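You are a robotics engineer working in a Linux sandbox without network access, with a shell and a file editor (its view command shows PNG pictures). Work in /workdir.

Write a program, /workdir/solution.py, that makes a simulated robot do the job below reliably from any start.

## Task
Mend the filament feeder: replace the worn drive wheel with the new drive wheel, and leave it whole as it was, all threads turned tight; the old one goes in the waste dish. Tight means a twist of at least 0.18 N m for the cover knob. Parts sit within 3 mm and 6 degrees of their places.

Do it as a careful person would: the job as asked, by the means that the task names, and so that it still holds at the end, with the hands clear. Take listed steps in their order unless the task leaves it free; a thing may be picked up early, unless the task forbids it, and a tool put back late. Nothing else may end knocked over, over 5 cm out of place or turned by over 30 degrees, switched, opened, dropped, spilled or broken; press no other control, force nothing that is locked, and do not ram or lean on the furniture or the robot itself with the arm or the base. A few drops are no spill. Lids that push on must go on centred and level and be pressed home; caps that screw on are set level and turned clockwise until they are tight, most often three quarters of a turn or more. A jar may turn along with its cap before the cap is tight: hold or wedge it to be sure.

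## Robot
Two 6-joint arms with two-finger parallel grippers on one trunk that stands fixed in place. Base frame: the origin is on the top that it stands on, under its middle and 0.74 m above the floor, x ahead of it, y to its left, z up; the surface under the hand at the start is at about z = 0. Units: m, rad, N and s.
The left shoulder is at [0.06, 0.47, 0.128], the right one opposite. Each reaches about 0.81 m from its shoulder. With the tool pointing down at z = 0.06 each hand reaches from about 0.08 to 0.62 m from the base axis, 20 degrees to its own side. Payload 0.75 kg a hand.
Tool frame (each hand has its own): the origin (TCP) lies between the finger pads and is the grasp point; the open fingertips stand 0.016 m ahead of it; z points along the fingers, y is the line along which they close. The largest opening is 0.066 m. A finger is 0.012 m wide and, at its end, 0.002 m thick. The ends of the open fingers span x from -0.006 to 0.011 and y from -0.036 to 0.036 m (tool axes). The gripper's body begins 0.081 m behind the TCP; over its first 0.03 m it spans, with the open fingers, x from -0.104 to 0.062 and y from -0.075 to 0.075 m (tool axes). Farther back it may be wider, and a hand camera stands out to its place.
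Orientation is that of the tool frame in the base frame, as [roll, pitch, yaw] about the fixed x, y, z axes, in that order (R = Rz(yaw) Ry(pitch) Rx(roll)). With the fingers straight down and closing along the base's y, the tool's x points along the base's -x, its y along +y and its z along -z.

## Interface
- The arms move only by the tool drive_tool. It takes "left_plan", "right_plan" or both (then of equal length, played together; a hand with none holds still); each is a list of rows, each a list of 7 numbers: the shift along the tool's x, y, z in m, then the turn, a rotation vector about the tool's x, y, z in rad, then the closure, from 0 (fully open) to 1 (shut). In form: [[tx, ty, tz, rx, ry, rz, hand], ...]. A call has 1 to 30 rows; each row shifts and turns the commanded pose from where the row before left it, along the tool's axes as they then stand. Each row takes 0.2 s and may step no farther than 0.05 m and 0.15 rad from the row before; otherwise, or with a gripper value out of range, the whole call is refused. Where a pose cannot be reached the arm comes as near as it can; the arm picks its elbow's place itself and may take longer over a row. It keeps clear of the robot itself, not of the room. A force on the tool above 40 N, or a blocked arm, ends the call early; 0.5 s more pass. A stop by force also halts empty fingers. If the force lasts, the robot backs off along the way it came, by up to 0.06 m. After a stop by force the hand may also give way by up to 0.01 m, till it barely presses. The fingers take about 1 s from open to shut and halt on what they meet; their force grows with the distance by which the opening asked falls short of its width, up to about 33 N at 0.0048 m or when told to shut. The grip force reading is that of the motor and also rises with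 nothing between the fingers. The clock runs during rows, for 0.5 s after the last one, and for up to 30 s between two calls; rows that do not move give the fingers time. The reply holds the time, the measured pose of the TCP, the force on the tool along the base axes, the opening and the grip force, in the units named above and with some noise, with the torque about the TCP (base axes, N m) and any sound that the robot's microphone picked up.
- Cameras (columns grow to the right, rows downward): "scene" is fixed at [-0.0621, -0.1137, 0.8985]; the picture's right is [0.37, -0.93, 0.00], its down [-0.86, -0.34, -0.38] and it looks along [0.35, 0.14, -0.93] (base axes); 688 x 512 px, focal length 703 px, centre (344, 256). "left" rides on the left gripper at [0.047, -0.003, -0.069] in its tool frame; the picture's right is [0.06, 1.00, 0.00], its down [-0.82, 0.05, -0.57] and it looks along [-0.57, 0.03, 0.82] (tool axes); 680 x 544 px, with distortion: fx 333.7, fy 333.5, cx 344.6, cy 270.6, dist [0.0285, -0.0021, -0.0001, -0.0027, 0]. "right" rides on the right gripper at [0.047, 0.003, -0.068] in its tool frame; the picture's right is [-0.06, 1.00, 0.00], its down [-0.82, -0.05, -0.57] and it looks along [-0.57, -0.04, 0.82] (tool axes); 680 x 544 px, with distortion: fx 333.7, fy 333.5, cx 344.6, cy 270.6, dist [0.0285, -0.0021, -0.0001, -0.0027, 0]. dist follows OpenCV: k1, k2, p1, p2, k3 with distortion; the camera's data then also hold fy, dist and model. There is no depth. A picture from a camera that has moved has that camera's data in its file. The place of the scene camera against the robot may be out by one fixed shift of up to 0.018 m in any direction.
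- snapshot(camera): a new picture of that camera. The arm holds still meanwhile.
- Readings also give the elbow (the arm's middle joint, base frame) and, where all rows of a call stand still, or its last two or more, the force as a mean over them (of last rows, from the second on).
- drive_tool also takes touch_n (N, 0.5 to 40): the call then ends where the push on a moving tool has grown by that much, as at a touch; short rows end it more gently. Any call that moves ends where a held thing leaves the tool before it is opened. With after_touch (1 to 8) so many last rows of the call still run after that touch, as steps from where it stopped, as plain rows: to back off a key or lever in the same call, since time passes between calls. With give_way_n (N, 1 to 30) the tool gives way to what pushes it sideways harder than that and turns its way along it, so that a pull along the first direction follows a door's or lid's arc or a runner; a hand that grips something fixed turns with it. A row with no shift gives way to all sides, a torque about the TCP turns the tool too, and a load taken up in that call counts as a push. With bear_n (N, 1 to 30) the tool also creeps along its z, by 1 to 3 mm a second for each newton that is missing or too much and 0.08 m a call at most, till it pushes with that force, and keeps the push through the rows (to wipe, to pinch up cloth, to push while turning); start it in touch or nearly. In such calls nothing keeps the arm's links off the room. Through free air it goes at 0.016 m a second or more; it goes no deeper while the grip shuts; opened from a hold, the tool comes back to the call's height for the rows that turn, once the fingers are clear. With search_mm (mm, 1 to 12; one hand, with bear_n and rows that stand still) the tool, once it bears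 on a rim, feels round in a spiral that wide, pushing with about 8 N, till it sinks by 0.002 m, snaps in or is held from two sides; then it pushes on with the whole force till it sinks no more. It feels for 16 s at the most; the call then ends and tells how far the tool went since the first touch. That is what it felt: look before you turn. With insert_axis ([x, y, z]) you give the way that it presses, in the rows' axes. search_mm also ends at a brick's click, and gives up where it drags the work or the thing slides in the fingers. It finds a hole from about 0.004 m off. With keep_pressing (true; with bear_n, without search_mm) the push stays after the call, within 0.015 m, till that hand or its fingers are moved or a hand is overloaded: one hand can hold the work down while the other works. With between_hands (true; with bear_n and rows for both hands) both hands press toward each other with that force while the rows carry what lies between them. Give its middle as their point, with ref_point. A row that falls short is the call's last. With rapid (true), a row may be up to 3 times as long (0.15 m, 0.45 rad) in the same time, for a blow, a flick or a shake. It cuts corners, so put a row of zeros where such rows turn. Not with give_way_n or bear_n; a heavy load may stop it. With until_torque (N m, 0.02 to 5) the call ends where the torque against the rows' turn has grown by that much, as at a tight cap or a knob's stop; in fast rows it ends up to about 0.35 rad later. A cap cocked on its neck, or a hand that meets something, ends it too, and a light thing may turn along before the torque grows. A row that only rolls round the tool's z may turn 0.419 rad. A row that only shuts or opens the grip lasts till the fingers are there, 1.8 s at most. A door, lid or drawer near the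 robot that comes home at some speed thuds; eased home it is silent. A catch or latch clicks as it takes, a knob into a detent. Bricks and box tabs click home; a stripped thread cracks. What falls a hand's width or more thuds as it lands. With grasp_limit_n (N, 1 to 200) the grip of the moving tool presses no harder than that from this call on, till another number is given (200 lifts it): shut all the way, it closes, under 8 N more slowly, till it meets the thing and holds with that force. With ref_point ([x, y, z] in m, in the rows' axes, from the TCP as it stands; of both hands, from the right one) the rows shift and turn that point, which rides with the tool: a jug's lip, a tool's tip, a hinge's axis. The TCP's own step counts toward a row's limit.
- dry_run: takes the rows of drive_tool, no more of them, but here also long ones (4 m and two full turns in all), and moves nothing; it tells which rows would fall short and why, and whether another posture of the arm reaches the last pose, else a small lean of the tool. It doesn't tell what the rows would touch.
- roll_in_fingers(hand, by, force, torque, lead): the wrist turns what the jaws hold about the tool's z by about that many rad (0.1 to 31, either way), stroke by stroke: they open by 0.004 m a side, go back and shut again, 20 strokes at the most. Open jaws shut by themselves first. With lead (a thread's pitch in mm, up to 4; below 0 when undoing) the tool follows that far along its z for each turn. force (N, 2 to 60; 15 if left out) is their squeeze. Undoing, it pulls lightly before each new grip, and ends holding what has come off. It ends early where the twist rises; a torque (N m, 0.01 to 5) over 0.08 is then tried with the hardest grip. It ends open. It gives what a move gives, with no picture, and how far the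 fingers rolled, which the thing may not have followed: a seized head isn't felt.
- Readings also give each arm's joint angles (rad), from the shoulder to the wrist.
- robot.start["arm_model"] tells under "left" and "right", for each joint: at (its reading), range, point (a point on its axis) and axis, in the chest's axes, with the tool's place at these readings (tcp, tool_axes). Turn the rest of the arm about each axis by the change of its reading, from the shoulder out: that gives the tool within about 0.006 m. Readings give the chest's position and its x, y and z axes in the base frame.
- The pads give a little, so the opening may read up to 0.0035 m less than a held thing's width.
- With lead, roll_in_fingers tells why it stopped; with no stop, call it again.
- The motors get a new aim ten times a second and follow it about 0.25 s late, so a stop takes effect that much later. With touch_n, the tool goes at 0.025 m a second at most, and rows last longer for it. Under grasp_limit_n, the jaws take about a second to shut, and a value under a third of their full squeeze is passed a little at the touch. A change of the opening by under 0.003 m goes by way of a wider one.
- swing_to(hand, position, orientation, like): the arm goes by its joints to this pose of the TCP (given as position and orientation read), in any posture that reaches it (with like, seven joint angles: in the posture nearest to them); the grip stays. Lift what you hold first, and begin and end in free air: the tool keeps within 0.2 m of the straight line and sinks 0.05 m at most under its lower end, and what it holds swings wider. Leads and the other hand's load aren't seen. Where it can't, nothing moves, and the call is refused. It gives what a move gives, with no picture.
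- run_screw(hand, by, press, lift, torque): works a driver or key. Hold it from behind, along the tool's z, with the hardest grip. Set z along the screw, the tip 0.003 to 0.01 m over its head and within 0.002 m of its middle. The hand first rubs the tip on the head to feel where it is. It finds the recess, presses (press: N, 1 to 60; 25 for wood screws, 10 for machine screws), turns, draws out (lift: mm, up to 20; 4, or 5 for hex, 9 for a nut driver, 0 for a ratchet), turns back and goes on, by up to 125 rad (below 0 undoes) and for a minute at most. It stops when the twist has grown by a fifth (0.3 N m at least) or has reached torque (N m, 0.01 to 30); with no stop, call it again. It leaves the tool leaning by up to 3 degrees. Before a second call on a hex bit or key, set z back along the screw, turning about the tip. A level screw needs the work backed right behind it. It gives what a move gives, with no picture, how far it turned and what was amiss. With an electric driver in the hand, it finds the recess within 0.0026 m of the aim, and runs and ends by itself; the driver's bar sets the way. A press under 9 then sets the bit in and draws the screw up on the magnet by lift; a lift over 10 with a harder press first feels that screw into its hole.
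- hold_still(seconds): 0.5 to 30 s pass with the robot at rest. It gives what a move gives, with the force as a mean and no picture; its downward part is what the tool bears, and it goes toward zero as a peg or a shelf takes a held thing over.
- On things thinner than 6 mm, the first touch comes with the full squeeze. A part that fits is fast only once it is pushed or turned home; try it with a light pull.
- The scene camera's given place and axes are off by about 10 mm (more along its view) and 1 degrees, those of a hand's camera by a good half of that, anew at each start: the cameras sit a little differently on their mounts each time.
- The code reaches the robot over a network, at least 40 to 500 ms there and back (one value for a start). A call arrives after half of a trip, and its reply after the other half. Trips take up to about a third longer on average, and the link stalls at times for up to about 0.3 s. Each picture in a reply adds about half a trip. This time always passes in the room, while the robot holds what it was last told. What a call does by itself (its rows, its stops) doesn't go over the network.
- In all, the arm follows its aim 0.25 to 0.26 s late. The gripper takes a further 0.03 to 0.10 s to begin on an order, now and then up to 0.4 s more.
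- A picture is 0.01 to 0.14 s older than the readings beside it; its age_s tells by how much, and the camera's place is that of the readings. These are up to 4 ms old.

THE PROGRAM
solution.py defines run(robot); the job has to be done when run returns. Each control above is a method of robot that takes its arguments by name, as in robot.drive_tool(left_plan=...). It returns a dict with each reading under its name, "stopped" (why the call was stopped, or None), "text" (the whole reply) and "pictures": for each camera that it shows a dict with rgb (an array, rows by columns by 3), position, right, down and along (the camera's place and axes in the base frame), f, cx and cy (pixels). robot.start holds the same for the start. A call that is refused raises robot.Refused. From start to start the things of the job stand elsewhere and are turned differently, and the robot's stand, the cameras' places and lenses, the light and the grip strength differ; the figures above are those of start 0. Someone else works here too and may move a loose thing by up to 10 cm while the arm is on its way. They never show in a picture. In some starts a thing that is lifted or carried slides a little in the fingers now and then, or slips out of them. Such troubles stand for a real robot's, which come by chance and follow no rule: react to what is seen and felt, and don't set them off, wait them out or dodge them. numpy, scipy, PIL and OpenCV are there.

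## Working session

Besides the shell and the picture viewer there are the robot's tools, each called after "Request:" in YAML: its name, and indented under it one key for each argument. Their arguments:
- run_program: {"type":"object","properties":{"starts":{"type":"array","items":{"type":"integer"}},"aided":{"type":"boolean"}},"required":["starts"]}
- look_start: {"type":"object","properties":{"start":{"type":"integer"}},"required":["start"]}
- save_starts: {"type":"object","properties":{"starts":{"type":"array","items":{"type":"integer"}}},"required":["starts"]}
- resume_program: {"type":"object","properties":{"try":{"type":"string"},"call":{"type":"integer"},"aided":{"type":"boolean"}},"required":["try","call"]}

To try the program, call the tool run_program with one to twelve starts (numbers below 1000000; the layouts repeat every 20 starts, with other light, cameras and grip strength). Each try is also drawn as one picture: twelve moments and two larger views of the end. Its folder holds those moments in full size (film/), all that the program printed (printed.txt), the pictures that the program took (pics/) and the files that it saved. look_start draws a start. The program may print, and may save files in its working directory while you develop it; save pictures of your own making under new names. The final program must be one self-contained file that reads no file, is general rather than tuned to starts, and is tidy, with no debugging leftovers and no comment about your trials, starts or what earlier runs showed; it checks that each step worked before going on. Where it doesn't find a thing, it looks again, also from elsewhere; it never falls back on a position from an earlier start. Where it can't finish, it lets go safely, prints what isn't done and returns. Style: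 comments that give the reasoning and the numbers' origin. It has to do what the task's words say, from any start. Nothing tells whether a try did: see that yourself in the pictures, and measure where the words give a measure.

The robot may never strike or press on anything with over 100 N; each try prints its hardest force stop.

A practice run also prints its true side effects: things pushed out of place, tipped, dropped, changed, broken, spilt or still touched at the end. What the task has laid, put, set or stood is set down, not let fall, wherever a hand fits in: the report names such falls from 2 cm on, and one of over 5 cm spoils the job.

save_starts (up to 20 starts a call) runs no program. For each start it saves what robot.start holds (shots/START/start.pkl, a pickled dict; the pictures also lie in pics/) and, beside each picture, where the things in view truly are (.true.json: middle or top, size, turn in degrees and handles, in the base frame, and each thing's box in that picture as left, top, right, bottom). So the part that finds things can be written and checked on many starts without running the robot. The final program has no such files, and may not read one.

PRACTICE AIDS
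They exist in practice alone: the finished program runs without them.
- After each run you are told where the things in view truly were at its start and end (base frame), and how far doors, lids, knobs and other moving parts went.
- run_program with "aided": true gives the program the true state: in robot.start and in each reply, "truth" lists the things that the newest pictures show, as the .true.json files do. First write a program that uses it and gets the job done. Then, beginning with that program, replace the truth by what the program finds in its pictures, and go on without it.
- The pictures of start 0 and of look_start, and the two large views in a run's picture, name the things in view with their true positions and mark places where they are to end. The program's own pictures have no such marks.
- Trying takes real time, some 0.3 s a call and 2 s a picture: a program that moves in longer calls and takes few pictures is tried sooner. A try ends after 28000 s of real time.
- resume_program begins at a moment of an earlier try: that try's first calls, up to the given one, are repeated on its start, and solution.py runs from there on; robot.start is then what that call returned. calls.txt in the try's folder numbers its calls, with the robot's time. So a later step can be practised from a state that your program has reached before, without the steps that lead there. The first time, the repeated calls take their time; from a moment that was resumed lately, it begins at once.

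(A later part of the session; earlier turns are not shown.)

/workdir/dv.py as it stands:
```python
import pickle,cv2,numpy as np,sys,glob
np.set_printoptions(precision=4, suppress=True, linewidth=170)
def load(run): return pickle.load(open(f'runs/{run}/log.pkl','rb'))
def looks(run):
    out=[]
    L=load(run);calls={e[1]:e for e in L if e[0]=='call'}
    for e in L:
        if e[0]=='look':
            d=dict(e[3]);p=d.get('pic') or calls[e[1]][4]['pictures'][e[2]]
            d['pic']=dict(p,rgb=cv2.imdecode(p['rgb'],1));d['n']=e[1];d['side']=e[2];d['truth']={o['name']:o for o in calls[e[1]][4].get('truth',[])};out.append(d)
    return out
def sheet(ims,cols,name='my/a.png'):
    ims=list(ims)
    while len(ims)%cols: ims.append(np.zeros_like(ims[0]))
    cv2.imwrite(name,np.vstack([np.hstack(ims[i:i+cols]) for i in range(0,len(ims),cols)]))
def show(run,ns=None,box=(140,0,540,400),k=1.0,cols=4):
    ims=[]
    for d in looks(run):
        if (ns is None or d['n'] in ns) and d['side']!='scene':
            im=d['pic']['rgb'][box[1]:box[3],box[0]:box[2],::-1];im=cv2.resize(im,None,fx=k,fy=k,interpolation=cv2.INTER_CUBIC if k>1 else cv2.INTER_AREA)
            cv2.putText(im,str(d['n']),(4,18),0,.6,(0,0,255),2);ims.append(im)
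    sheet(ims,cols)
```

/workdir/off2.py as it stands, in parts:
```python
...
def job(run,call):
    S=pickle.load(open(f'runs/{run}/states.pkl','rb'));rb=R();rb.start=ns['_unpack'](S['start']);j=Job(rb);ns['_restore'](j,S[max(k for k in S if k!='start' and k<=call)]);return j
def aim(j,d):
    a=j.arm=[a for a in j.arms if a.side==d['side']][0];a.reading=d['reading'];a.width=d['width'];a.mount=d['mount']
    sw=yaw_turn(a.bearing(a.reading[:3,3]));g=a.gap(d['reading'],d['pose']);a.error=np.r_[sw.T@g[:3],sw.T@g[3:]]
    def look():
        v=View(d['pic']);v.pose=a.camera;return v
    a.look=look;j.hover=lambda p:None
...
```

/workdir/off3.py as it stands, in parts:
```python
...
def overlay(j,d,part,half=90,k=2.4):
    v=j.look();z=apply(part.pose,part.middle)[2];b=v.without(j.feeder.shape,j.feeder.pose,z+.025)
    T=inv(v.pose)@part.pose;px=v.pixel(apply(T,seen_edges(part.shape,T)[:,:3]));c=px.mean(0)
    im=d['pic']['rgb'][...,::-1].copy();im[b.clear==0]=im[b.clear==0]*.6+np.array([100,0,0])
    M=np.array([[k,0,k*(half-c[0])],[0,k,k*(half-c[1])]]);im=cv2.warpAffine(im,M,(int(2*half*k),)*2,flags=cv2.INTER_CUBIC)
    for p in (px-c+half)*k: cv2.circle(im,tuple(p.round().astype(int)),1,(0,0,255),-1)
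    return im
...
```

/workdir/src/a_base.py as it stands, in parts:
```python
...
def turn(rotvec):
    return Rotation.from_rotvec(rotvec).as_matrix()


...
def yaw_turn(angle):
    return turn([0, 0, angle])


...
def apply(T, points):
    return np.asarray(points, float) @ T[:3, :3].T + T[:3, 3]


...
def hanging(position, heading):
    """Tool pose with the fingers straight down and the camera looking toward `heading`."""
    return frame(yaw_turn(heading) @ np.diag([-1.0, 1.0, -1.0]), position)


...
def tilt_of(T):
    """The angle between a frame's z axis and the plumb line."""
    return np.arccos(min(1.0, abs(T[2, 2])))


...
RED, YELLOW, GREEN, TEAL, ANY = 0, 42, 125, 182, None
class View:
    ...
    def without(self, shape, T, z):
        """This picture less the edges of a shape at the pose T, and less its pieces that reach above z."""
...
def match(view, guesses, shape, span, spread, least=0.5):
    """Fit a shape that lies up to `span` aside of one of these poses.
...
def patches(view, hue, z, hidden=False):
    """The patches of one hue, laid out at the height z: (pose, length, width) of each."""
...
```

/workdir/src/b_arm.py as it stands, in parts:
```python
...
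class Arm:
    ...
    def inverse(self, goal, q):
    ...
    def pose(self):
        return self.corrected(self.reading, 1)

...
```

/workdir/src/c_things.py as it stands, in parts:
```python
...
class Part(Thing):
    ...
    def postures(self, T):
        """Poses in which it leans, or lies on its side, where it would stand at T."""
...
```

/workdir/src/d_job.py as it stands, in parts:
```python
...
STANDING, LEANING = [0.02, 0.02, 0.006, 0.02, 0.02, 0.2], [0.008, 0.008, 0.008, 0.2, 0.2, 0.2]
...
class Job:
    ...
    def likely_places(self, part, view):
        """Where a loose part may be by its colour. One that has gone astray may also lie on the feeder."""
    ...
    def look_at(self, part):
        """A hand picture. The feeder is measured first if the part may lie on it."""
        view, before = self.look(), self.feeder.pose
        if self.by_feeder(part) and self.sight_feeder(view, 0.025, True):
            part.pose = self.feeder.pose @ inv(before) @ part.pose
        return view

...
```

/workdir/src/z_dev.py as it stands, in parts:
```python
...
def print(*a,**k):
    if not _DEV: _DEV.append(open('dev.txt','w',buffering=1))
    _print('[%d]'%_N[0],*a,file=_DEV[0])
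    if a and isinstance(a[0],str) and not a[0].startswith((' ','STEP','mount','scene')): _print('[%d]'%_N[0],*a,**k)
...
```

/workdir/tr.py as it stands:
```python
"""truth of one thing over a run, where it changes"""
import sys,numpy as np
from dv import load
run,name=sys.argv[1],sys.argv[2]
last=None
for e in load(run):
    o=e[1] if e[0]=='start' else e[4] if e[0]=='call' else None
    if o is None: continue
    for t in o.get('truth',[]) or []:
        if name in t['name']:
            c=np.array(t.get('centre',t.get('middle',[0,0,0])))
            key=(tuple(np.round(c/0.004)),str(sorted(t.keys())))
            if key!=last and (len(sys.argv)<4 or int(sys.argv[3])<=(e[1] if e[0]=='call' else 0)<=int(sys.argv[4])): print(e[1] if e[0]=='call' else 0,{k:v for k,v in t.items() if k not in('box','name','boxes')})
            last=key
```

```bash
cd /workdir; grep -n -E "STEP|Trouble|DROP|Done|Giving" runs/035_start413/dev.txt | sed -n 1,40p; python3 tr.py 035_start413 "knob" 110 900 | cut -c1-200 | tail -12; sed -n 68,110p runs/035_start413/dev.txt
```

```text
6:[13] STEP knob on its seat
71:[113] DROP knob [382.22 -89.87 114.51]
72:[114] Trouble: test drop.
73:[116] STEP knob astray
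78:[120] STEP cover on its seat
97:[137] DROP cover [358.73 -84.24 109.  ]
99:[138] Trouble: test drop.
100:[140] STEP cover astray
134:[160] STEP cover in the hand
141:[177] STEP worn wheel on its seat
160:[195] DROP worn wheel [362.29 -88.65 100.55]
161:[196] Trouble: test drop.
162:[198] STEP worn wheel astray
187:[212] Trouble: the fingers missed the worn wheel.
188:[214] STEP worn wheel astray
213:[226] Trouble: the worn wheel is not where it was.
214:[228] STEP worn wheel astray
243:[243] Trouble: the fingers missed the worn wheel.
244:[245] STEP worn wheel astray
280:[265] STEP worn wheel in the hand
287:[283] STEP new wheel on the table
299:[298] DROP new wheel [125.25 225.28   8.92]
300:[299] Trouble: test drop.
301:[301] STEP new wheel astray
314:[315] STEP new wheel in the hand
321:[330] STEP new wheel on the table
333:[346] STEP new wheel in the hand
351:[370] STEP cover on the table
363:[385] DROP cover [207.84 -91.74 123.48]
365:[386] Trouble: test drop.
366:[388] STEP cover astray
378:[400] STEP cover in the hand
404:[427] STEP knob on the table
411:[457] Trouble: the knob was not found.
412:[459] STEP knob on the table
419:[490] Trouble: the knob was not found.
420:[492] STEP knob on the table
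427:[522] Trouble: the knob was not found.
428:[524] STEP knob on the table
435:[554] Trouble: the knob was not found.
111 {'centre': [0.383, -0.096, 0.12], 'size': [0.027, 0.027, 0.013], 'yaw': 89.0, 'tilt': 0, 'foot_top_z': [0.114, 0.127]}
114 {'centre': [0.39, -0.081, 0.1], 'size': [0.027, 0.027, 0.013], 'yaw': 153.0, 'tilt': 90, 'foot_top_z': [0.082, 0.117]}
130 {'centre': [0.372, -0.072, 0.1], 'size': [0.027, 0.027, 0.013], 'yaw': -27.0, 'tilt': 90, 'foot_top_z': [0.081, 0.118]}
131 {'centre': [0.371, -0.072, 0.103], 'size': [0.027, 0.027, 0.013], 'yaw': -27.0, 'tilt': 90, 'foot_top_z': [0.085, 0.121]}
133 {'centre': [0.372, -0.072, 0.109], 'size': [0.027, 0.027, 0.013], 'yaw': -27.0, 'tilt': 90, 'foot_top_z': [0.091, 0.127]}
135 {'centre': [0.371, -0.072, 0.13], 'size': [0.027, 0.027, 0.013], 'yaw': -27.0, 'tilt': 90, 'foot_top_z': [0.112, 0.148]}
137 {'centre': [0.369, -0.07, 0.131], 'size': [0.027, 0.027, 0.013], 'yaw': -26.0, 'tilt': 89, 'foot_top_z': [0.113, 0.149]}
138 {'centre': [0.152, 0.134, 0.014], 'size': [0.027, 0.027, 0.013], 'yaw': 122.0, 'tilt': 92, 'foot_top_z': [-0.002, 0.029]}
139 {'centre': [-0.075, 0.501, 0.014], 'size': [0.027, 0.027, 0.013], 'yaw': 122.0, 'tilt': 90, 'foot_top_z': [-0.005, 0.032]}
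140 {'centre': [-0.271, 0.845, 0.014], 'size': [0.027, 0.027, 0.013], 'yaw': -61.0, 'tilt': 90, 'foot_top_z': [0.0, 0.028]}
141 {'centre': [-0.292, 0.931, 0.013], 'size': [0.027, 0.027, 0.013], 'yaw': 91.0, 'tilt': 90, 'foot_top_z': [-0.003, 0.03]}
[112]   in hand knob 0.98 [ 0.02  0.02 -0.03 -0.08 -0.01 -0.01]
[112]   feeder False 0.86 [-0.06 -0.51 -0.17 -0.03  0.15  0.07]
[112]   offset [-0.19 -0.02 27.44] [0.19 0.09] 20.3
[113] DROP knob [382.22 -89.87 114.51]
[114] Trouble: test drop.
[116] STEP knob astray
[120]   feeder True 0.81 [-0.43 -0.67 -0.3  -0.43  0.33  0.1 ]
[120]   sight knob 0.47 [ 47.92 -10.66   2.84  -0.     0.02  75.08]
[120]    try 0.87 [ 435.57 -101.68   14.26] 62 0 1.0
[120]   sight knob 0.87 [ 48.08 -10.63  11.21  63.92  22.6   79.69]
[120] STEP cover on its seat
[124]   feeder True 0.80 [ 0.35  2.67  0.73  0.81 -0.41  0.03]
[124]   feeder wide 0.80 [ 0.35  2.67  0.73  0.81 -0.41  0.03]
[126]   feeder True 0.80 [-0.04  0.3  -0.09  0.08 -0.07 -0.  ]
[128]   feeder False 0.76 [ 0.1   0.01 -0.16  0.05 -0.09 -0.09]
[129]   grasp miss [0. 0.] [-0.04  0.29  0.34  0.    0.35  0.09]
[130]   width 0.051
[130]   offset [-0.    0.15  0.  ] [-0. -0.] 0.0
[131]   pulled [-0.3  -0.2   3.3   0.84  3.9   0.  ] 0.051 [-0.1, 0.4, -6.2]
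[132]   in hand cover 0.83 [ 0.04 -0.09  0.11  0.7  -0.62  0.04]
[132]   feeder False 0.83 [-0.24 -0.16  0.62 -0.05 -0.01  0.24]
[133]   pulled [ 0.8  -0.1   9.2  -4.11 -0.09 -0.  ] 0.051 [0.0, -0.3, -6.0]
[134]   in hand cover 0.83 [ 0.01  0.    0.01  0.01 -0.04 -0.  ]
[134]   feeder False 0.80 [-0.21 -0.39  0.33  0.03 -0.03  0.37]
[134]   offset [ 0.56 -1.15  8.11] [-0.43  0.77] -0.7
[135]   pulled [-0.1  -0.2  30.4   6.22 -4.4  -0.01] 0.051 [0.2, -1.1, -6.1]
[136]   in hand cover 0.85 [-0.01 -0.01 -0.01 -0.16  0.08 -0.02]
[136]   feeder False 0.85 [ 0.47  0.09 -0.35  0.03 -0.04 -0.17]
[136]   offset [ 0.35  0.05 29.75] [-0.98  0.73] -0.5
[137] DROP cover [358.73 -84.24 109.  ]
[138]    > heard: thud
[138] Trouble: test drop.
[140] STEP cover astray
[143]   feeder True 0.31 [-0.51  0.69 -0.49  0.23  0.27 -0.4 ]
[143]   feeder wide 0.31 [-0.51  0.69 -0.49  0.23  0.27 -0.4 ]
[143]   sight cover 0.52 [-5.97 -1.57 76.44  0.36  0.13 -0.12]
[143]    try 0.99 [355.74 -86.1   94.55] 20 1 0.0
[143]   sight cover 0.99 [ -2.3   -1.67  90.49  -3.65 -19.85  -0.25]
[144]   feeder True 0.41 [-0.87  0.49  0.39  0.38  0.94 -0.65]
[144]   feeder wide 0.52 [-17.24   5.62  -4.92   1.78   6.    -0.4 ]
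[148]   feeder True 0.30 [-2.47 -0.06 -2.31 -0.23  1.07  0.3 ]
[148]   feeder wide 0.30 [-2.47 -0.06 -2.31 -0.23  1.07  0.3 ]
[148]    try 0.92 [354.88 -86.07  92.54] 20 -2 0.0
```

```bash
cd /workdir; grep -n -E "STEP|Trouble|DROP|Done|Giving" runs/035_start408/dev.txt | sed -n 8,60p; cat runs/035_start408/printed.txt | tail -3;  python3 tr.py 035_start408 "new drive" | cut -c1-200 | awk 'NR%4==1' | head -20
```

```text
167:[253] STEP worn wheel on its seat
185:[271] DROP worn wheel [140.59  -4.54 122.92]
186:[272] Trouble: test drop.
188:[274] STEP worn wheel astray
254:[343] Trouble: the worn wheel was not found.
255:[345] STEP worn wheel astray
295:[411] Trouble: the worn wheel was not found.
296:[413] STEP worn wheel astray
341:[466] Trouble: the worn wheel was not found.
342:[468] STEP worn wheel astray
403:[532] Trouble: the worn wheel was not found.
404:[534] STEP worn wheel astray
455:[596] Trouble: the worn wheel was not found.
456:[598] STEP worn wheel astray
507:[642] Trouble: the worn wheel is not where it was.
508:[644] STEP worn wheel astray
562:[704] Trouble: the worn wheel was not found.
563:[706] STEP worn wheel astray
610:[750] Trouble: the worn wheel is not where it was.
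611:[752] STEP worn wheel astray
621:[760] Trouble: the worn wheel is not where it was.
622:[762] STEP worn wheel astray
677:[836] Trouble: the worn wheel was not found.
678:[838] STEP worn wheel astray
683:[841] STEP worn wheel on the table
701:[859] Trouble: the worn wheel is not where it was.
702:[861] STEP worn wheel on the table
721:[907] Trouble: the worn wheel was not found.
722:[909] STEP worn wheel on the table
734:[953] Trouble: the worn wheel was not found.
735:[955] STEP worn wheel on the table
753:[994] Trouble: the worn wheel was not found.
754:[996] STEP worn wheel on the table
771:[1033] Trouble: the worn wheel was not found.
772:[1035] STEP worn wheel on the table
777:[1038] STEP worn wheel on the table
798:[1079] Trouble: the worn wheel was not found.
799:[1081] STEP worn wheel on the table
821:[1131] Trouble: the worn wheel was not found.
822:[1133] STEP worn wheel on the table
841:[1174] Trouble: the worn wheel was not found.
842:[1176] STEP worn wheel on the table
858:[1211] Trouble: the worn wheel was not found.
859:[1213] STEP worn wheel on the table
876:[1248] Trouble: the worn wheel was not found.
877:[1250] STEP worn wheel on the table
896:[1286] Trouble: the worn wheel was not found.
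897:[1288] STEP worn wheel on the table
902:[1291] STEP worn wheel on the table
922:[1330] Trouble: the worn wheel was not found.
923:[1332] STEP worn wheel on the table
928:[1335] STEP new wheel on the table
941:[1348] DROP new wheel [  83.29 -210.62   34.05]
[1408] DROP cover [249.15  96.88  48.42]
[1409] Trouble: test drop.
[1637] Done.
0 {'centre': [0.079, -0.213, 0.008], 'size': [0.018, 0.018, 0.015], 'yaw': -143.0, 'tilt': 0, 'foot_top_z': [0.0, 0.015]}
1367 {'centre': [0.23, -0.1, 0.13], 'size': [0.018, 0.018, 0.015], 'yaw': 121.0, 'tilt': 179, 'foot_top_z': [0.123, 0.138]}
1372 {'centre': [0.144, 0.0, 0.099], 'size': [0.018, 0.018, 0.015], 'yaw': 77.0, 'tilt': 179, 'foot_top_z': [0.091, 0.107]}
1382 {'centre': [0.144, 0.0, 0.078], 'size': [0.018, 0.018, 0.015], 'yaw': 77.0, 'tilt': 179, 'foot_top_z': [0.07, 0.085]}
1545 {'centre': [0.142, 0.0, 0.068], 'size': [0.018, 0.018, 0.015], 'yaw': 78.0, 'tilt': 180, 'foot_top_z': [0.06, 0.075]}
```

```bash
cd /workdir; cat off3.py; python3 -c "
from dv import *
show('035_start413',[116,120],box=(0,0,680,544),cols=2)"
```

```text
from off2 import *
from dv import sheet
def overlay(j,d,part,half=90,k=2.4):
    v=j.look();z=apply(part.pose,part.middle)[2];b=v.without(j.feeder.shape,j.feeder.pose,z+.025)
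    T=inv(v.pose)@part.pose;px=v.pixel(apply(T,seen_edges(part.shape,T)[:,:3]));c=px.mean(0)
    im=d['pic']['rgb'][...,::-1].copy();im[b.clear==0]=im[b.clear==0]*.6+np.array([100,0,0])
    M=np.array([[k,0,k*(half-c[0])],[0,k,k*(half-c[1])]]);im=cv2.warpAffine(im,M,(int(2*half*k),)*2,flags=cv2.INTER_CUBIC)
    for p in (px-c+half)*k: cv2.circle(im,tuple(p.round().astype(int)),1,(0,0,255),-1)
    return im
if __name__=='__main__':
    ims=[]
    for a in sys.argv[1:]:
        r,n=a.split(':')
        for d in looks(r+'_start118'):
            if d['n']==int(n):
                j=job('020_start118',180);j.worn.pose=standing(j.feeder.pose[:3,3]);j.put(j.worn,ASTRAY);test(j,d,'worn',r);ims.append(overlay(j,d,j.worn))
    sheet(ims,3)
```

View /workdir/my/a.png

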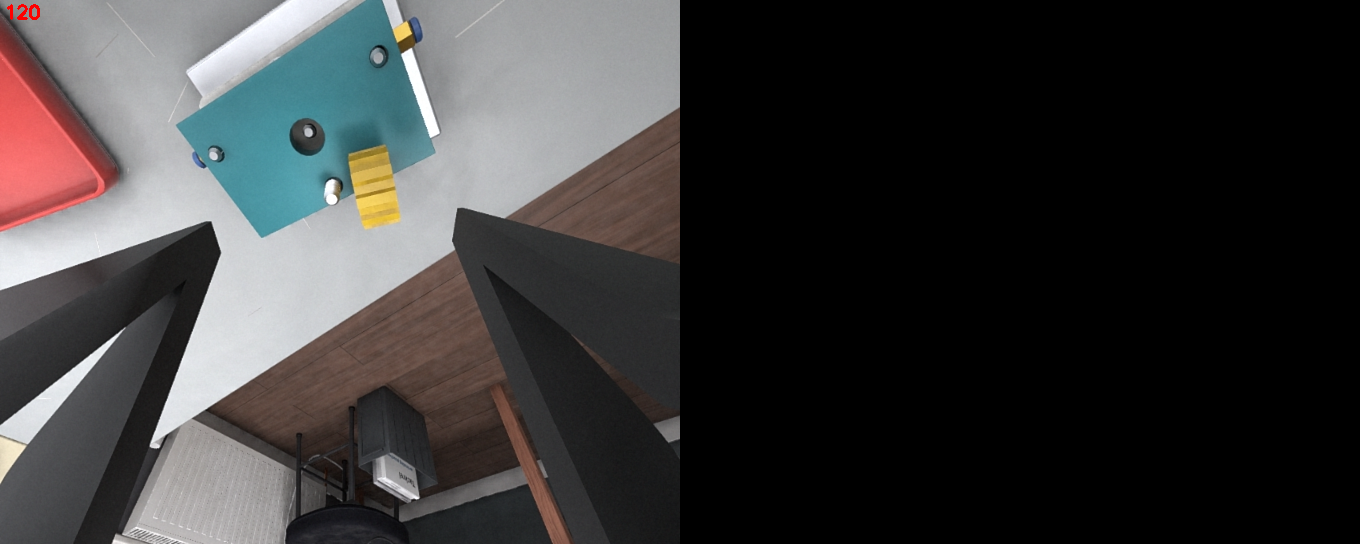

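```bash
cd /workdir; cat off2.py; cat off4.py | head -40
```

```text
"""offline benchmark of Job.visit on hover pictures with a loose part"""
import sys,glob,pickle,time,numpy as np,cv2
from dv import load,looks
ns={}
src=''.join(open('src/'+f).read() for f in('a_base.py','b_arm.py','c_things.py','d_job.py'))+'REPLAY=None\n'+open('src/z_dev.py').read()
exec(compile(src,'solution.py','exec'),ns);V='-v' in sys.argv
ns['print']=print if V else (lambda *a,**k:None)
globals().update({k:v for k,v in ns.items() if k[0]!='_' and k not in('print','run')})
np.set_printoptions(precision=1,suppress=True,linewidth=160)
NAMES=dict(worn='worn drive wheel',new='new drive wheel',knob='cover knob',cover='feeder cover')
class R: Refused=Exception
def job(run,call):
    S=pickle.load(open(f'runs/{run}/states.pkl','rb'));rb=R();rb.start=ns['_unpack'](S['start']);j=Job(rb);ns['_restore'](j,S[max(k for k in S if k!='start' and k<=call)]);return j
def aim(j,d):
    a=j.arm=[a for a in j.arms if a.side==d['side']][0];a.reading=d['reading'];a.width=d['width'];a.mount=d['mount']
    sw=yaw_turn(a.bearing(a.reading[:3,3]));g=a.gap(d['reading'],d['pose']);a.error=np.r_[sw.T@g[:3],sw.T@g[3:]]
    def look():
        v=View(d['pic']);v.pose=a.camera;return v
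    a.look=look;j.hover=lambda p:None
def truth(d,name):
    t=d['truth'].get(NAMES[name]);f=d['truth'].get('filament feeder')
    if not t or not f: return None,None
    return apply(inv(standing((*f['centre'][:2],0),np.radians(f['yaw']))),t['centre']),t['tilt']
def test(j,d,name,tag):
    part=getattr(j,name);aim(j,d);t0=time.time();shares=[];s0=j.sight
    pass
    ok=j.visit(part);p,tilt=truth(d,name);q=apply(inv(j.feeder.pose)@part.pose,part.middle)
    err=None if p is None else (q-p)*1000
    print(tag,d['n'],'true',None if p is None else p*1000,tilt,'| found',ok,np.round(shares,2).tolist(),'err',err,'tilt %.0f'%np.degrees(tilt_of(part.pose)),'%.0fs'%(time.time()-t0),'' if ok and err is not None and norm(err)<8 else 'WRONG' if ok else 'MISS',flush=True)
if __name__=='__main__':
    cases={'021':[187,189,191],'022':[187,189,191],'023':[187,189,191],'024':[187,189,191],'025':[187,189,191],'026':[187,189,191],'029':[189],'030':[189,194,208],'031':[189,204],'032':[189,194,197],'033':[189,199]}
    sel=[a for a in sys.argv[1:] if a.isdigit()]
    for r,calls in cases.items():
        if sel and r not in sel: continue
        for d in looks(r+'_start118'):
            if d['n'] in calls:
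                j=job('020_start118',180);j.worn.pose=standing(j.feeder.pose[:3,3]);j.put(j.worn,ASTRAY);test(j,d,'worn',r)
"""yellow share of every true wheel in hand pictures of aided runs"""
from off2 import *
import re
out=[]
for r in sorted(glob.glob('runs/034*'))+sorted(glob.glob('runs/027*')):
    L={d['n']:d for d in looks(r[5:])}
    try: txt=open(r+'/dev.txt').read()
    except: txt=open(r+'/printed.txt').read()
    res={'new':[],'worn':[]}
    for m in re.finditer(r'\[(\d+)\]    try ([01]\.\d+) \[([^\]]*)\] (\d+) (-?\d+) (True|False)',txt):
        n,share,p=int(m[1]),float(m[2]),np.array(m[3].split(),float)/1000
        if share<.85 or int(m[4])>5 or n not in L: continue
        d=L[n]
        for k in res:
            t=d['truth'].get(NAMES[k])
            if t and norm(np.array(t['centre'])-p)<.025:
                v=View(d['pic']);v.pose=d['pose']@d['mount']
                res[k].append((round(v.share_of(YELLOW,p+corners_of(wheel_shape(8.7,-7.4))),2),n))
    if res['new'] or res['worn']: print(r[5:],'new',sorted(set(res['new']))[:4],'worn',sorted(set(res['worn']))[-2:])
```

```bash
cd /workdir; cat > off5.py <<'E'
"""the knob lying on the cover"""
from off2 import *
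from off3 import overlay
from dv import sheet
d=[d for d in looks('035_start413') if d['n']==120][0]
j=job('035_start413',116);aim(j,d);k=j.knob
v=j.look_at(k);P=j.likely_places(k,v);print([T[:3,3]*1000 for T in P],k.pose[:3,3]*1000,d['truth']['cover knob'],j.feeder.pose[:3,3],d['truth']['filament feeder'])
print([(p[:3,3]*1000,a*1000,b*1000) for p,a,b in patches(v,YELLOW,0.094)])
ims=[]
for T in P:
    gs=k.postures(T);h=apply(gs[0],k.middle)[2];bare=v.without(j.feeder.shape,j.feeder.pose,h+.025)
    F,s=match(bare,gs,k.shape,.008,LEANING,.65);print(s,apply(F,k.middle)*1000,np.degrees(tilt_of(F)));k.pose=F;ims.append(overlay(j,d,k))
sheet(ims,3)
E
python3 off5.py
```

```text
[array([433.7, -99.1,   2. ])] [382.2 -88.5  -0.1] {'name': 'cover knob', 'centre': [0.39, -0.081, 0.1], 'size': [0.027, 0.027, 0.013], 'yaw': 153.0, 'tilt': 90, 'foot_top_z': [0.082, 0.117]} [ 0.4 -0.1 -0. ] {'name': 'filament feeder', 'centre': [0.363, -0.091, 0.05], 'size': [0.11, 0.09, 0.099], 'yaw': 76.0, 'tilt': 0, 'foot_top_z': [0.0, 0.099]}
[(array([382.3, -89.2,   0. ]), 3.0239277984946966, 1.1840051738545299), (array([391.1, -78.7,   0. ]), 30.828192830085754, 15.470077283680439), (array([358.9, -43.9,   0. ]), 6.4689903520047665, 4.8653921112418175)]
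0.872 [ 435.6 -101.7   14.3] 61.94847310154098
```

View /workdir/my/a.png

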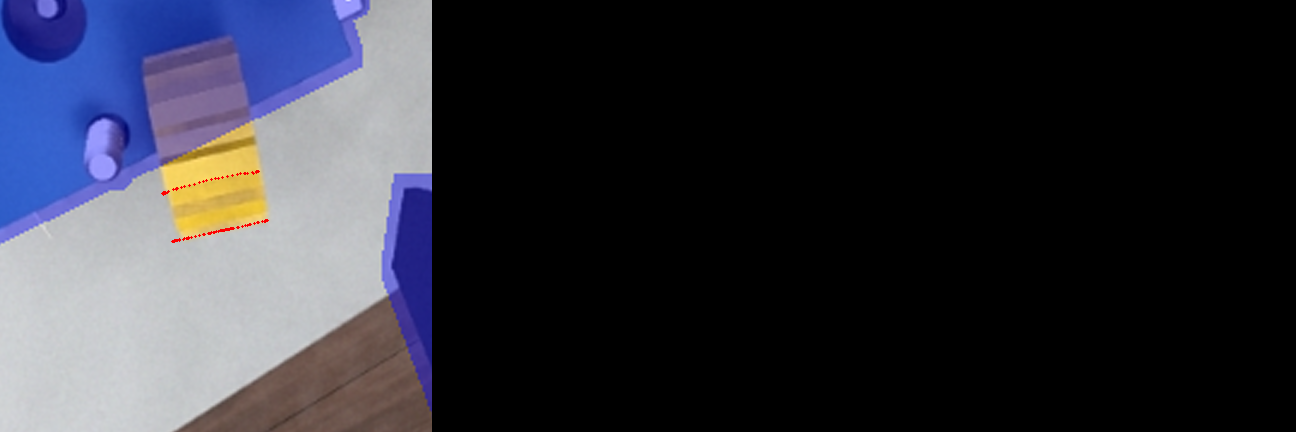

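```bash
cd /workdir; sed -n '677,684p;922,928p;771,777p' runs/035_start408/dev.txt; python3 -c "
from dv import *
show('035_start408',[841,1335,1038,1291],box=(0,0,680,544),cols=2)"
```

```text
[836] Trouble: the worn wheel was not found.
[838] STEP worn wheel astray
[841]   sight worn wheel 0.51 [-136.48  242.15   57.98    0.05   -0.04    4.02]
[841]    try 0.82 [ 53.25 256.56   7.26] 46 -5 0.0
[841]    try 0.83 [136.31 281.61  11.24] 19 -1 0.0
[841]   sight worn wheel 0.83 [-115.18  536.22    2.25  -17.37   -9.9   -61.98]
[841] STEP worn wheel on the table
[844]   sight worn wheel 0.37 [-1.51 -9.67 -0.24 18.99 -0.71 -0.55]
[1033] Trouble: the worn wheel was not found.
[1035] STEP worn wheel on the table
[1038]   sight worn wheel 0.49 [-119.59  551.45    0.51   -0.08   -0.    -65.06]
[1038]    try 0.85 [135.39 281.19  11.58] 19 -1 0.0
[1038]    try 0.67 [ 57.78 268.48  12.63] 21 0 0.0
[1038]   sight worn wheel 0.85 [-116.54  537.06    2.58  -17.47   -9.49  -61.75]
[1038] STEP worn wheel on the table
[1330] Trouble: the worn wheel was not found.
[1332] STEP worn wheel on the table
[1335]   sight worn wheel 0.48 [-194.63  534.5    -0.34   -0.03   -0.03   -5.1 ]
[1335]    try 0.82 [136.78 269.45  12.76] 19 0 0.0
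[1335]    try 0.79 [ 53.12 252.66   6.95] 46 -6 0.0
[1335]   sight worn wheel 0.82 [-116.03  526.99    3.78  -18.68   -7.67  -55.9 ]
[1335] STEP new wheel on the table
```

View /workdir/my/a.png

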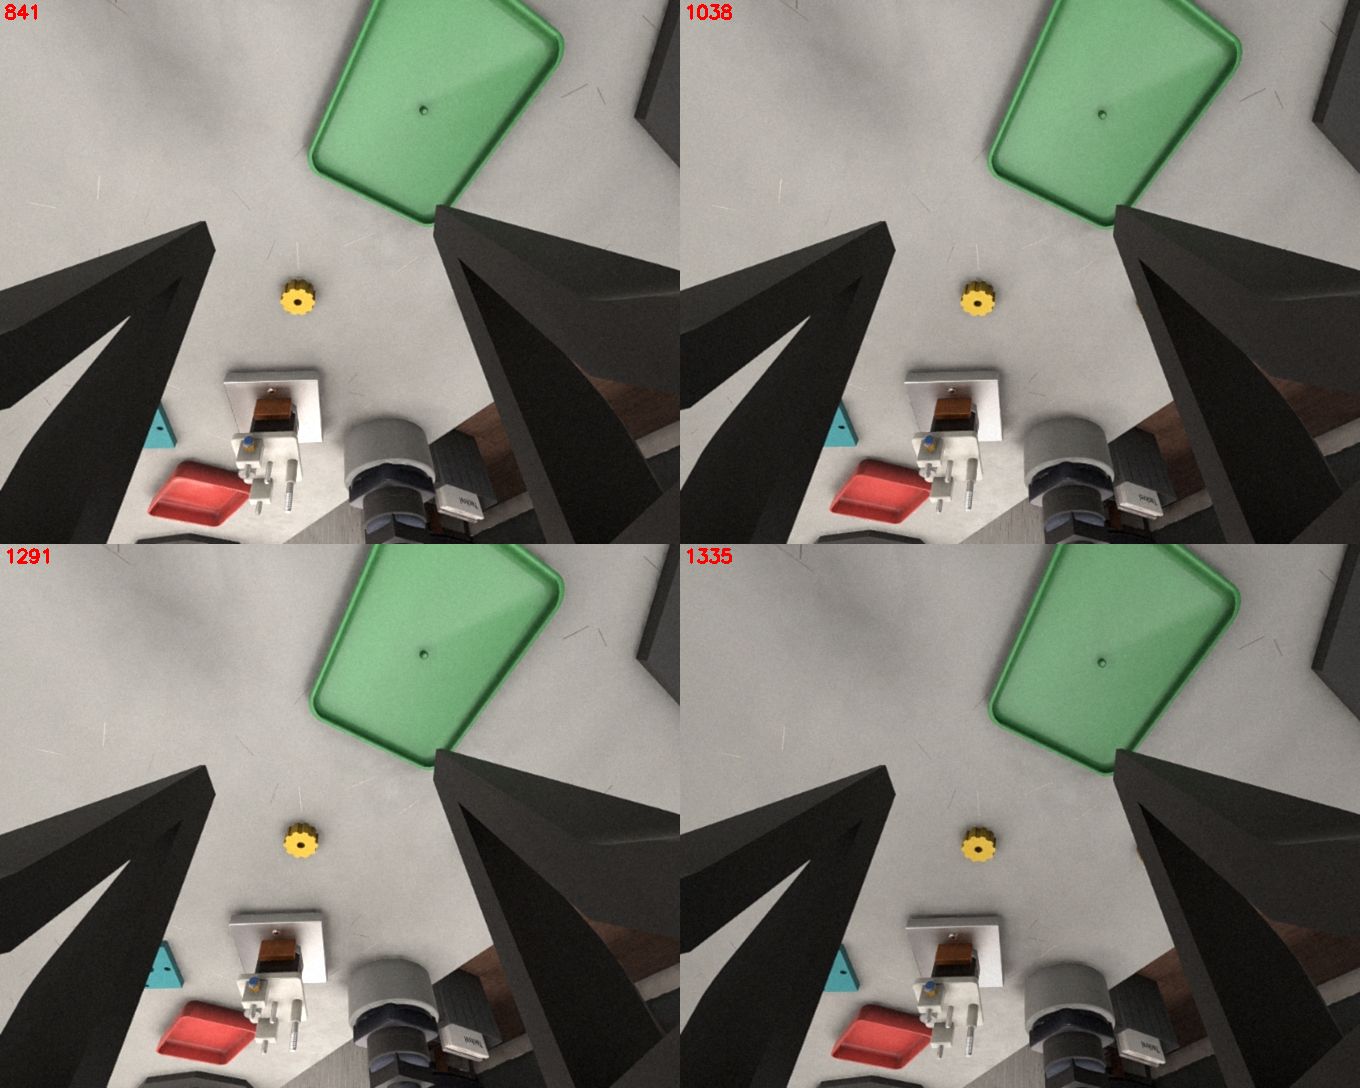

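```bash
cd /workdir; cp -r src old/src_6; cat > jr.py <<'E'
from off2 import *
j=job('035_start419',441);m=j.robot.start['arm_model']
for s in m: print(s,m[s]['range'],m[s]['at'],m[s]['axis'])
a=j.arms[0];np.set_printoptions(precision=2)
q0=a.home.copy()
for span in(.3,.42,.55):
  for z in(.02,.1):
    p=a.shoulder*[1,1,0]+yaw_turn(-1)@[span,0,0]+[0,0,z]
    for lean in(-50,-30,0,30,50):
      out=[]
      for ax in([0,1,0],[1,0,0]):
        T=hanging(p,-1);T[:3,:3]=turn(np.radians(lean)*yaw_turn(-1)@ax)@T[:3,:3]
        try: out.append(a.inverse(T,a.inverse(hanging(p,-1),q0)))
        except Exception as e: out.append(None)
      print(span,z,lean,*out)
E
python3 jr.py
```

```text
left [[-3.05433, 3.05433], [-1.81514, 1.22173], [0.0, 0.0], [0.03491, 3.10669], [-3.05433, 3.05433], [-1.8326, 2.19911], [-3.05433, 3.05433]] [0.92537, 0.40457, 0.0, 1.00269, -0.00087, 1.74777, 0.92293] [[0.0, 0.0, -1.0], [0.7988, 0.6016, 0.0], [0.0, 0.0, 0.0], [0.7988, 0.6016, 0.0], [-0.5935, 0.7882, -0.1627], [0.7987, 0.6017, 0.0009], [0.0074, -0.0112, 0.9999]]
right [[-3.05433, 3.05433], [-1.81514, 1.22173], [0.0, 0.0], [0.03491, 3.10669], [-3.05433, 3.05433], [-1.8326, 2.19911], [-3.05433, 3.05433]] [0.88523, 0.1857, 0.0, 1.32191, 0.00035, 1.64654, 0.88296] [[0.0, 0.0, 1.0], [-0.7741, 0.633, 0.0], [0.0, 0.0, 0.0], [-0.7741, 0.633, 0.0], [0.6318, 0.7726, 0.063], [-0.7741, 0.633, 0.0004], [-0.0083, -0.0096, -0.9999]]
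0.3 0.02 -50 [ 1.   -0.05  2.84 -0.   -0.52 -0.  ] [ 0.53  0.35  2.16  0.8   1.26 -0.98]
0.3 0.02 -30 [ 1.   -0.13  2.63 -0.    0.12 -0.  ] [ 0.68  0.18  2.21  0.59  1.02 -0.71]
0.3 0.02 0 [ 1.    0.07  2.25 -0.    0.83 -0.  ] [ 1.    0.07  2.25 -0.    0.83 -0.  ]
0.3 0.02 30 [ 1.    0.39  1.87 -0.    1.41 -0.  ] [ 1.32  0.18  2.21 -0.59  1.02  0.71]
0.3 0.02 50 [ 1.    0.61  1.65 -0.    1.76 -0.  ] [ 1.47  0.35  2.16 -0.8   1.26  0.98]
0.3 0.1 -50 [ 1.   -0.47  2.74 -0.01 -0.01  0.01] [ 0.53  0.15  2.1   0.76  1.44 -0.79]
0.3 0.1 -30 [ 1.   -0.38  2.5   0.    0.5  -0.  ] [ 0.68 -0.    2.11  0.52  1.25 -0.55]
0.3 0.1 0 [ 1.   -0.09  2.12 -0.    1.11 -0.  ] [ 1.   -0.09  2.12 -0.    1.11 -0.  ]
0.3 0.1 30 [ 1.    0.24  1.78 -0.    1.64 -0.  ] [ 1.32 -0.    2.11 -0.52  1.25  0.54]
0.3 0.1 50 [ 1.    0.47  1.59 -0.    1.96 -0.  ] [ 1.47  0.15  2.1  -0.76  1.44  0.79]
0.42 0.02 -50 [ 1.    0.2   2.42  0.   -0.36 -0.  ] [ 0.65  0.6   1.67  0.83  1.35 -0.75]
0.42 0.02 -30 [ 1.    0.19  2.2  -0.    0.23 -0.  ] [ 0.77  0.47  1.73  0.56  1.15 -0.52]
0.42 0.02 0 [ 1.    0.39  1.76 -0.    1.   -0.  ] [ 1.    0.39  1.76 -0.    1.   -0.  ]
0.42 0.02 30 [ 1.    0.73  1.25 -0.    1.69 -0.  ] [ 1.23  0.47  1.73 -0.56  1.15  0.52]
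0.42 0.02 50 [ 1.    1.01  0.85 -0.    2.15 -0.  ] [ 1.35  0.6   1.68 -0.83  1.35  0.75]
0.42 0.1 -50 [ 1.   -0.05  2.36 -0.   -0.04 -0.  ] [ 0.65  0.45  1.62  0.81  1.49 -0.6 ]
0.42 0.1 -30 [ 1.    0.01  2.1  -0.    0.51 -0.  ] [ 0.77  0.34  1.64  0.52  1.34 -0.4 ]
0.42 0.1 0 [ 1.    0.27  1.64 -0.    1.23 -0.  ] [ 1.    0.27  1.64 -0.    1.23 -0.  ]
0.42 0.1 30 [ 1.    0.64  1.14 -0.    1.89 -0.  ] [ 1.23  0.34  1.64 -0.52  1.34  0.4 ]
0.42 0.1 50 [ 1.    0.92  0.76 -0.    2.33 -0.  ] [ 1.35  0.45  1.62 -0.81  1.49  0.6 ]
0.55 0.02 -50 [ 1.    0.48  1.91  0.   -0.12 -0.  ] [ 0.73  1.    0.87  0.83  1.57 -0.41]
0.55 0.02 -30 [ 1.    0.52  1.64 -0.    0.46 -0.  ] [ 0.82  0.88  0.95  0.52  1.43 -0.29]
0.55 0.02 0 [ 1.    0.81  1.   -0.    1.33 -0.  ] [ 1.    0.81  1.   -0.    1.33 -0.  ]
0.55 0.02 30 None [ 1.18  0.88  0.95 -0.52  1.43  0.29]
0.55 0.02 50 None [ 1.27  1.    0.87 -0.83  1.57  0.41]
0.55 0.1 -50 [ 1.    0.31  1.85 -0.    0.11 -0.  ] [ 0.73  0.91  0.78  0.84  1.7  -0.27]
0.55 0.1 -30 [ 1.    0.4   1.55 -0.    0.68 -0.  ] [ 0.82  0.82  0.81  0.51  1.61 -0.18]
0.55 0.1 0 [ 1.    0.76  0.82 -0.    1.56 -0.  ] [ 1.    0.76  0.82 -0.    1.56 -0.  ]
0.55 0.1 30 None [ 1.18  0.82  0.81 -0.51  1.61  0.18]
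0.55 0.1 50 None [ 1.27  0.91  0.78 -0.84  1.7   0.27]
```

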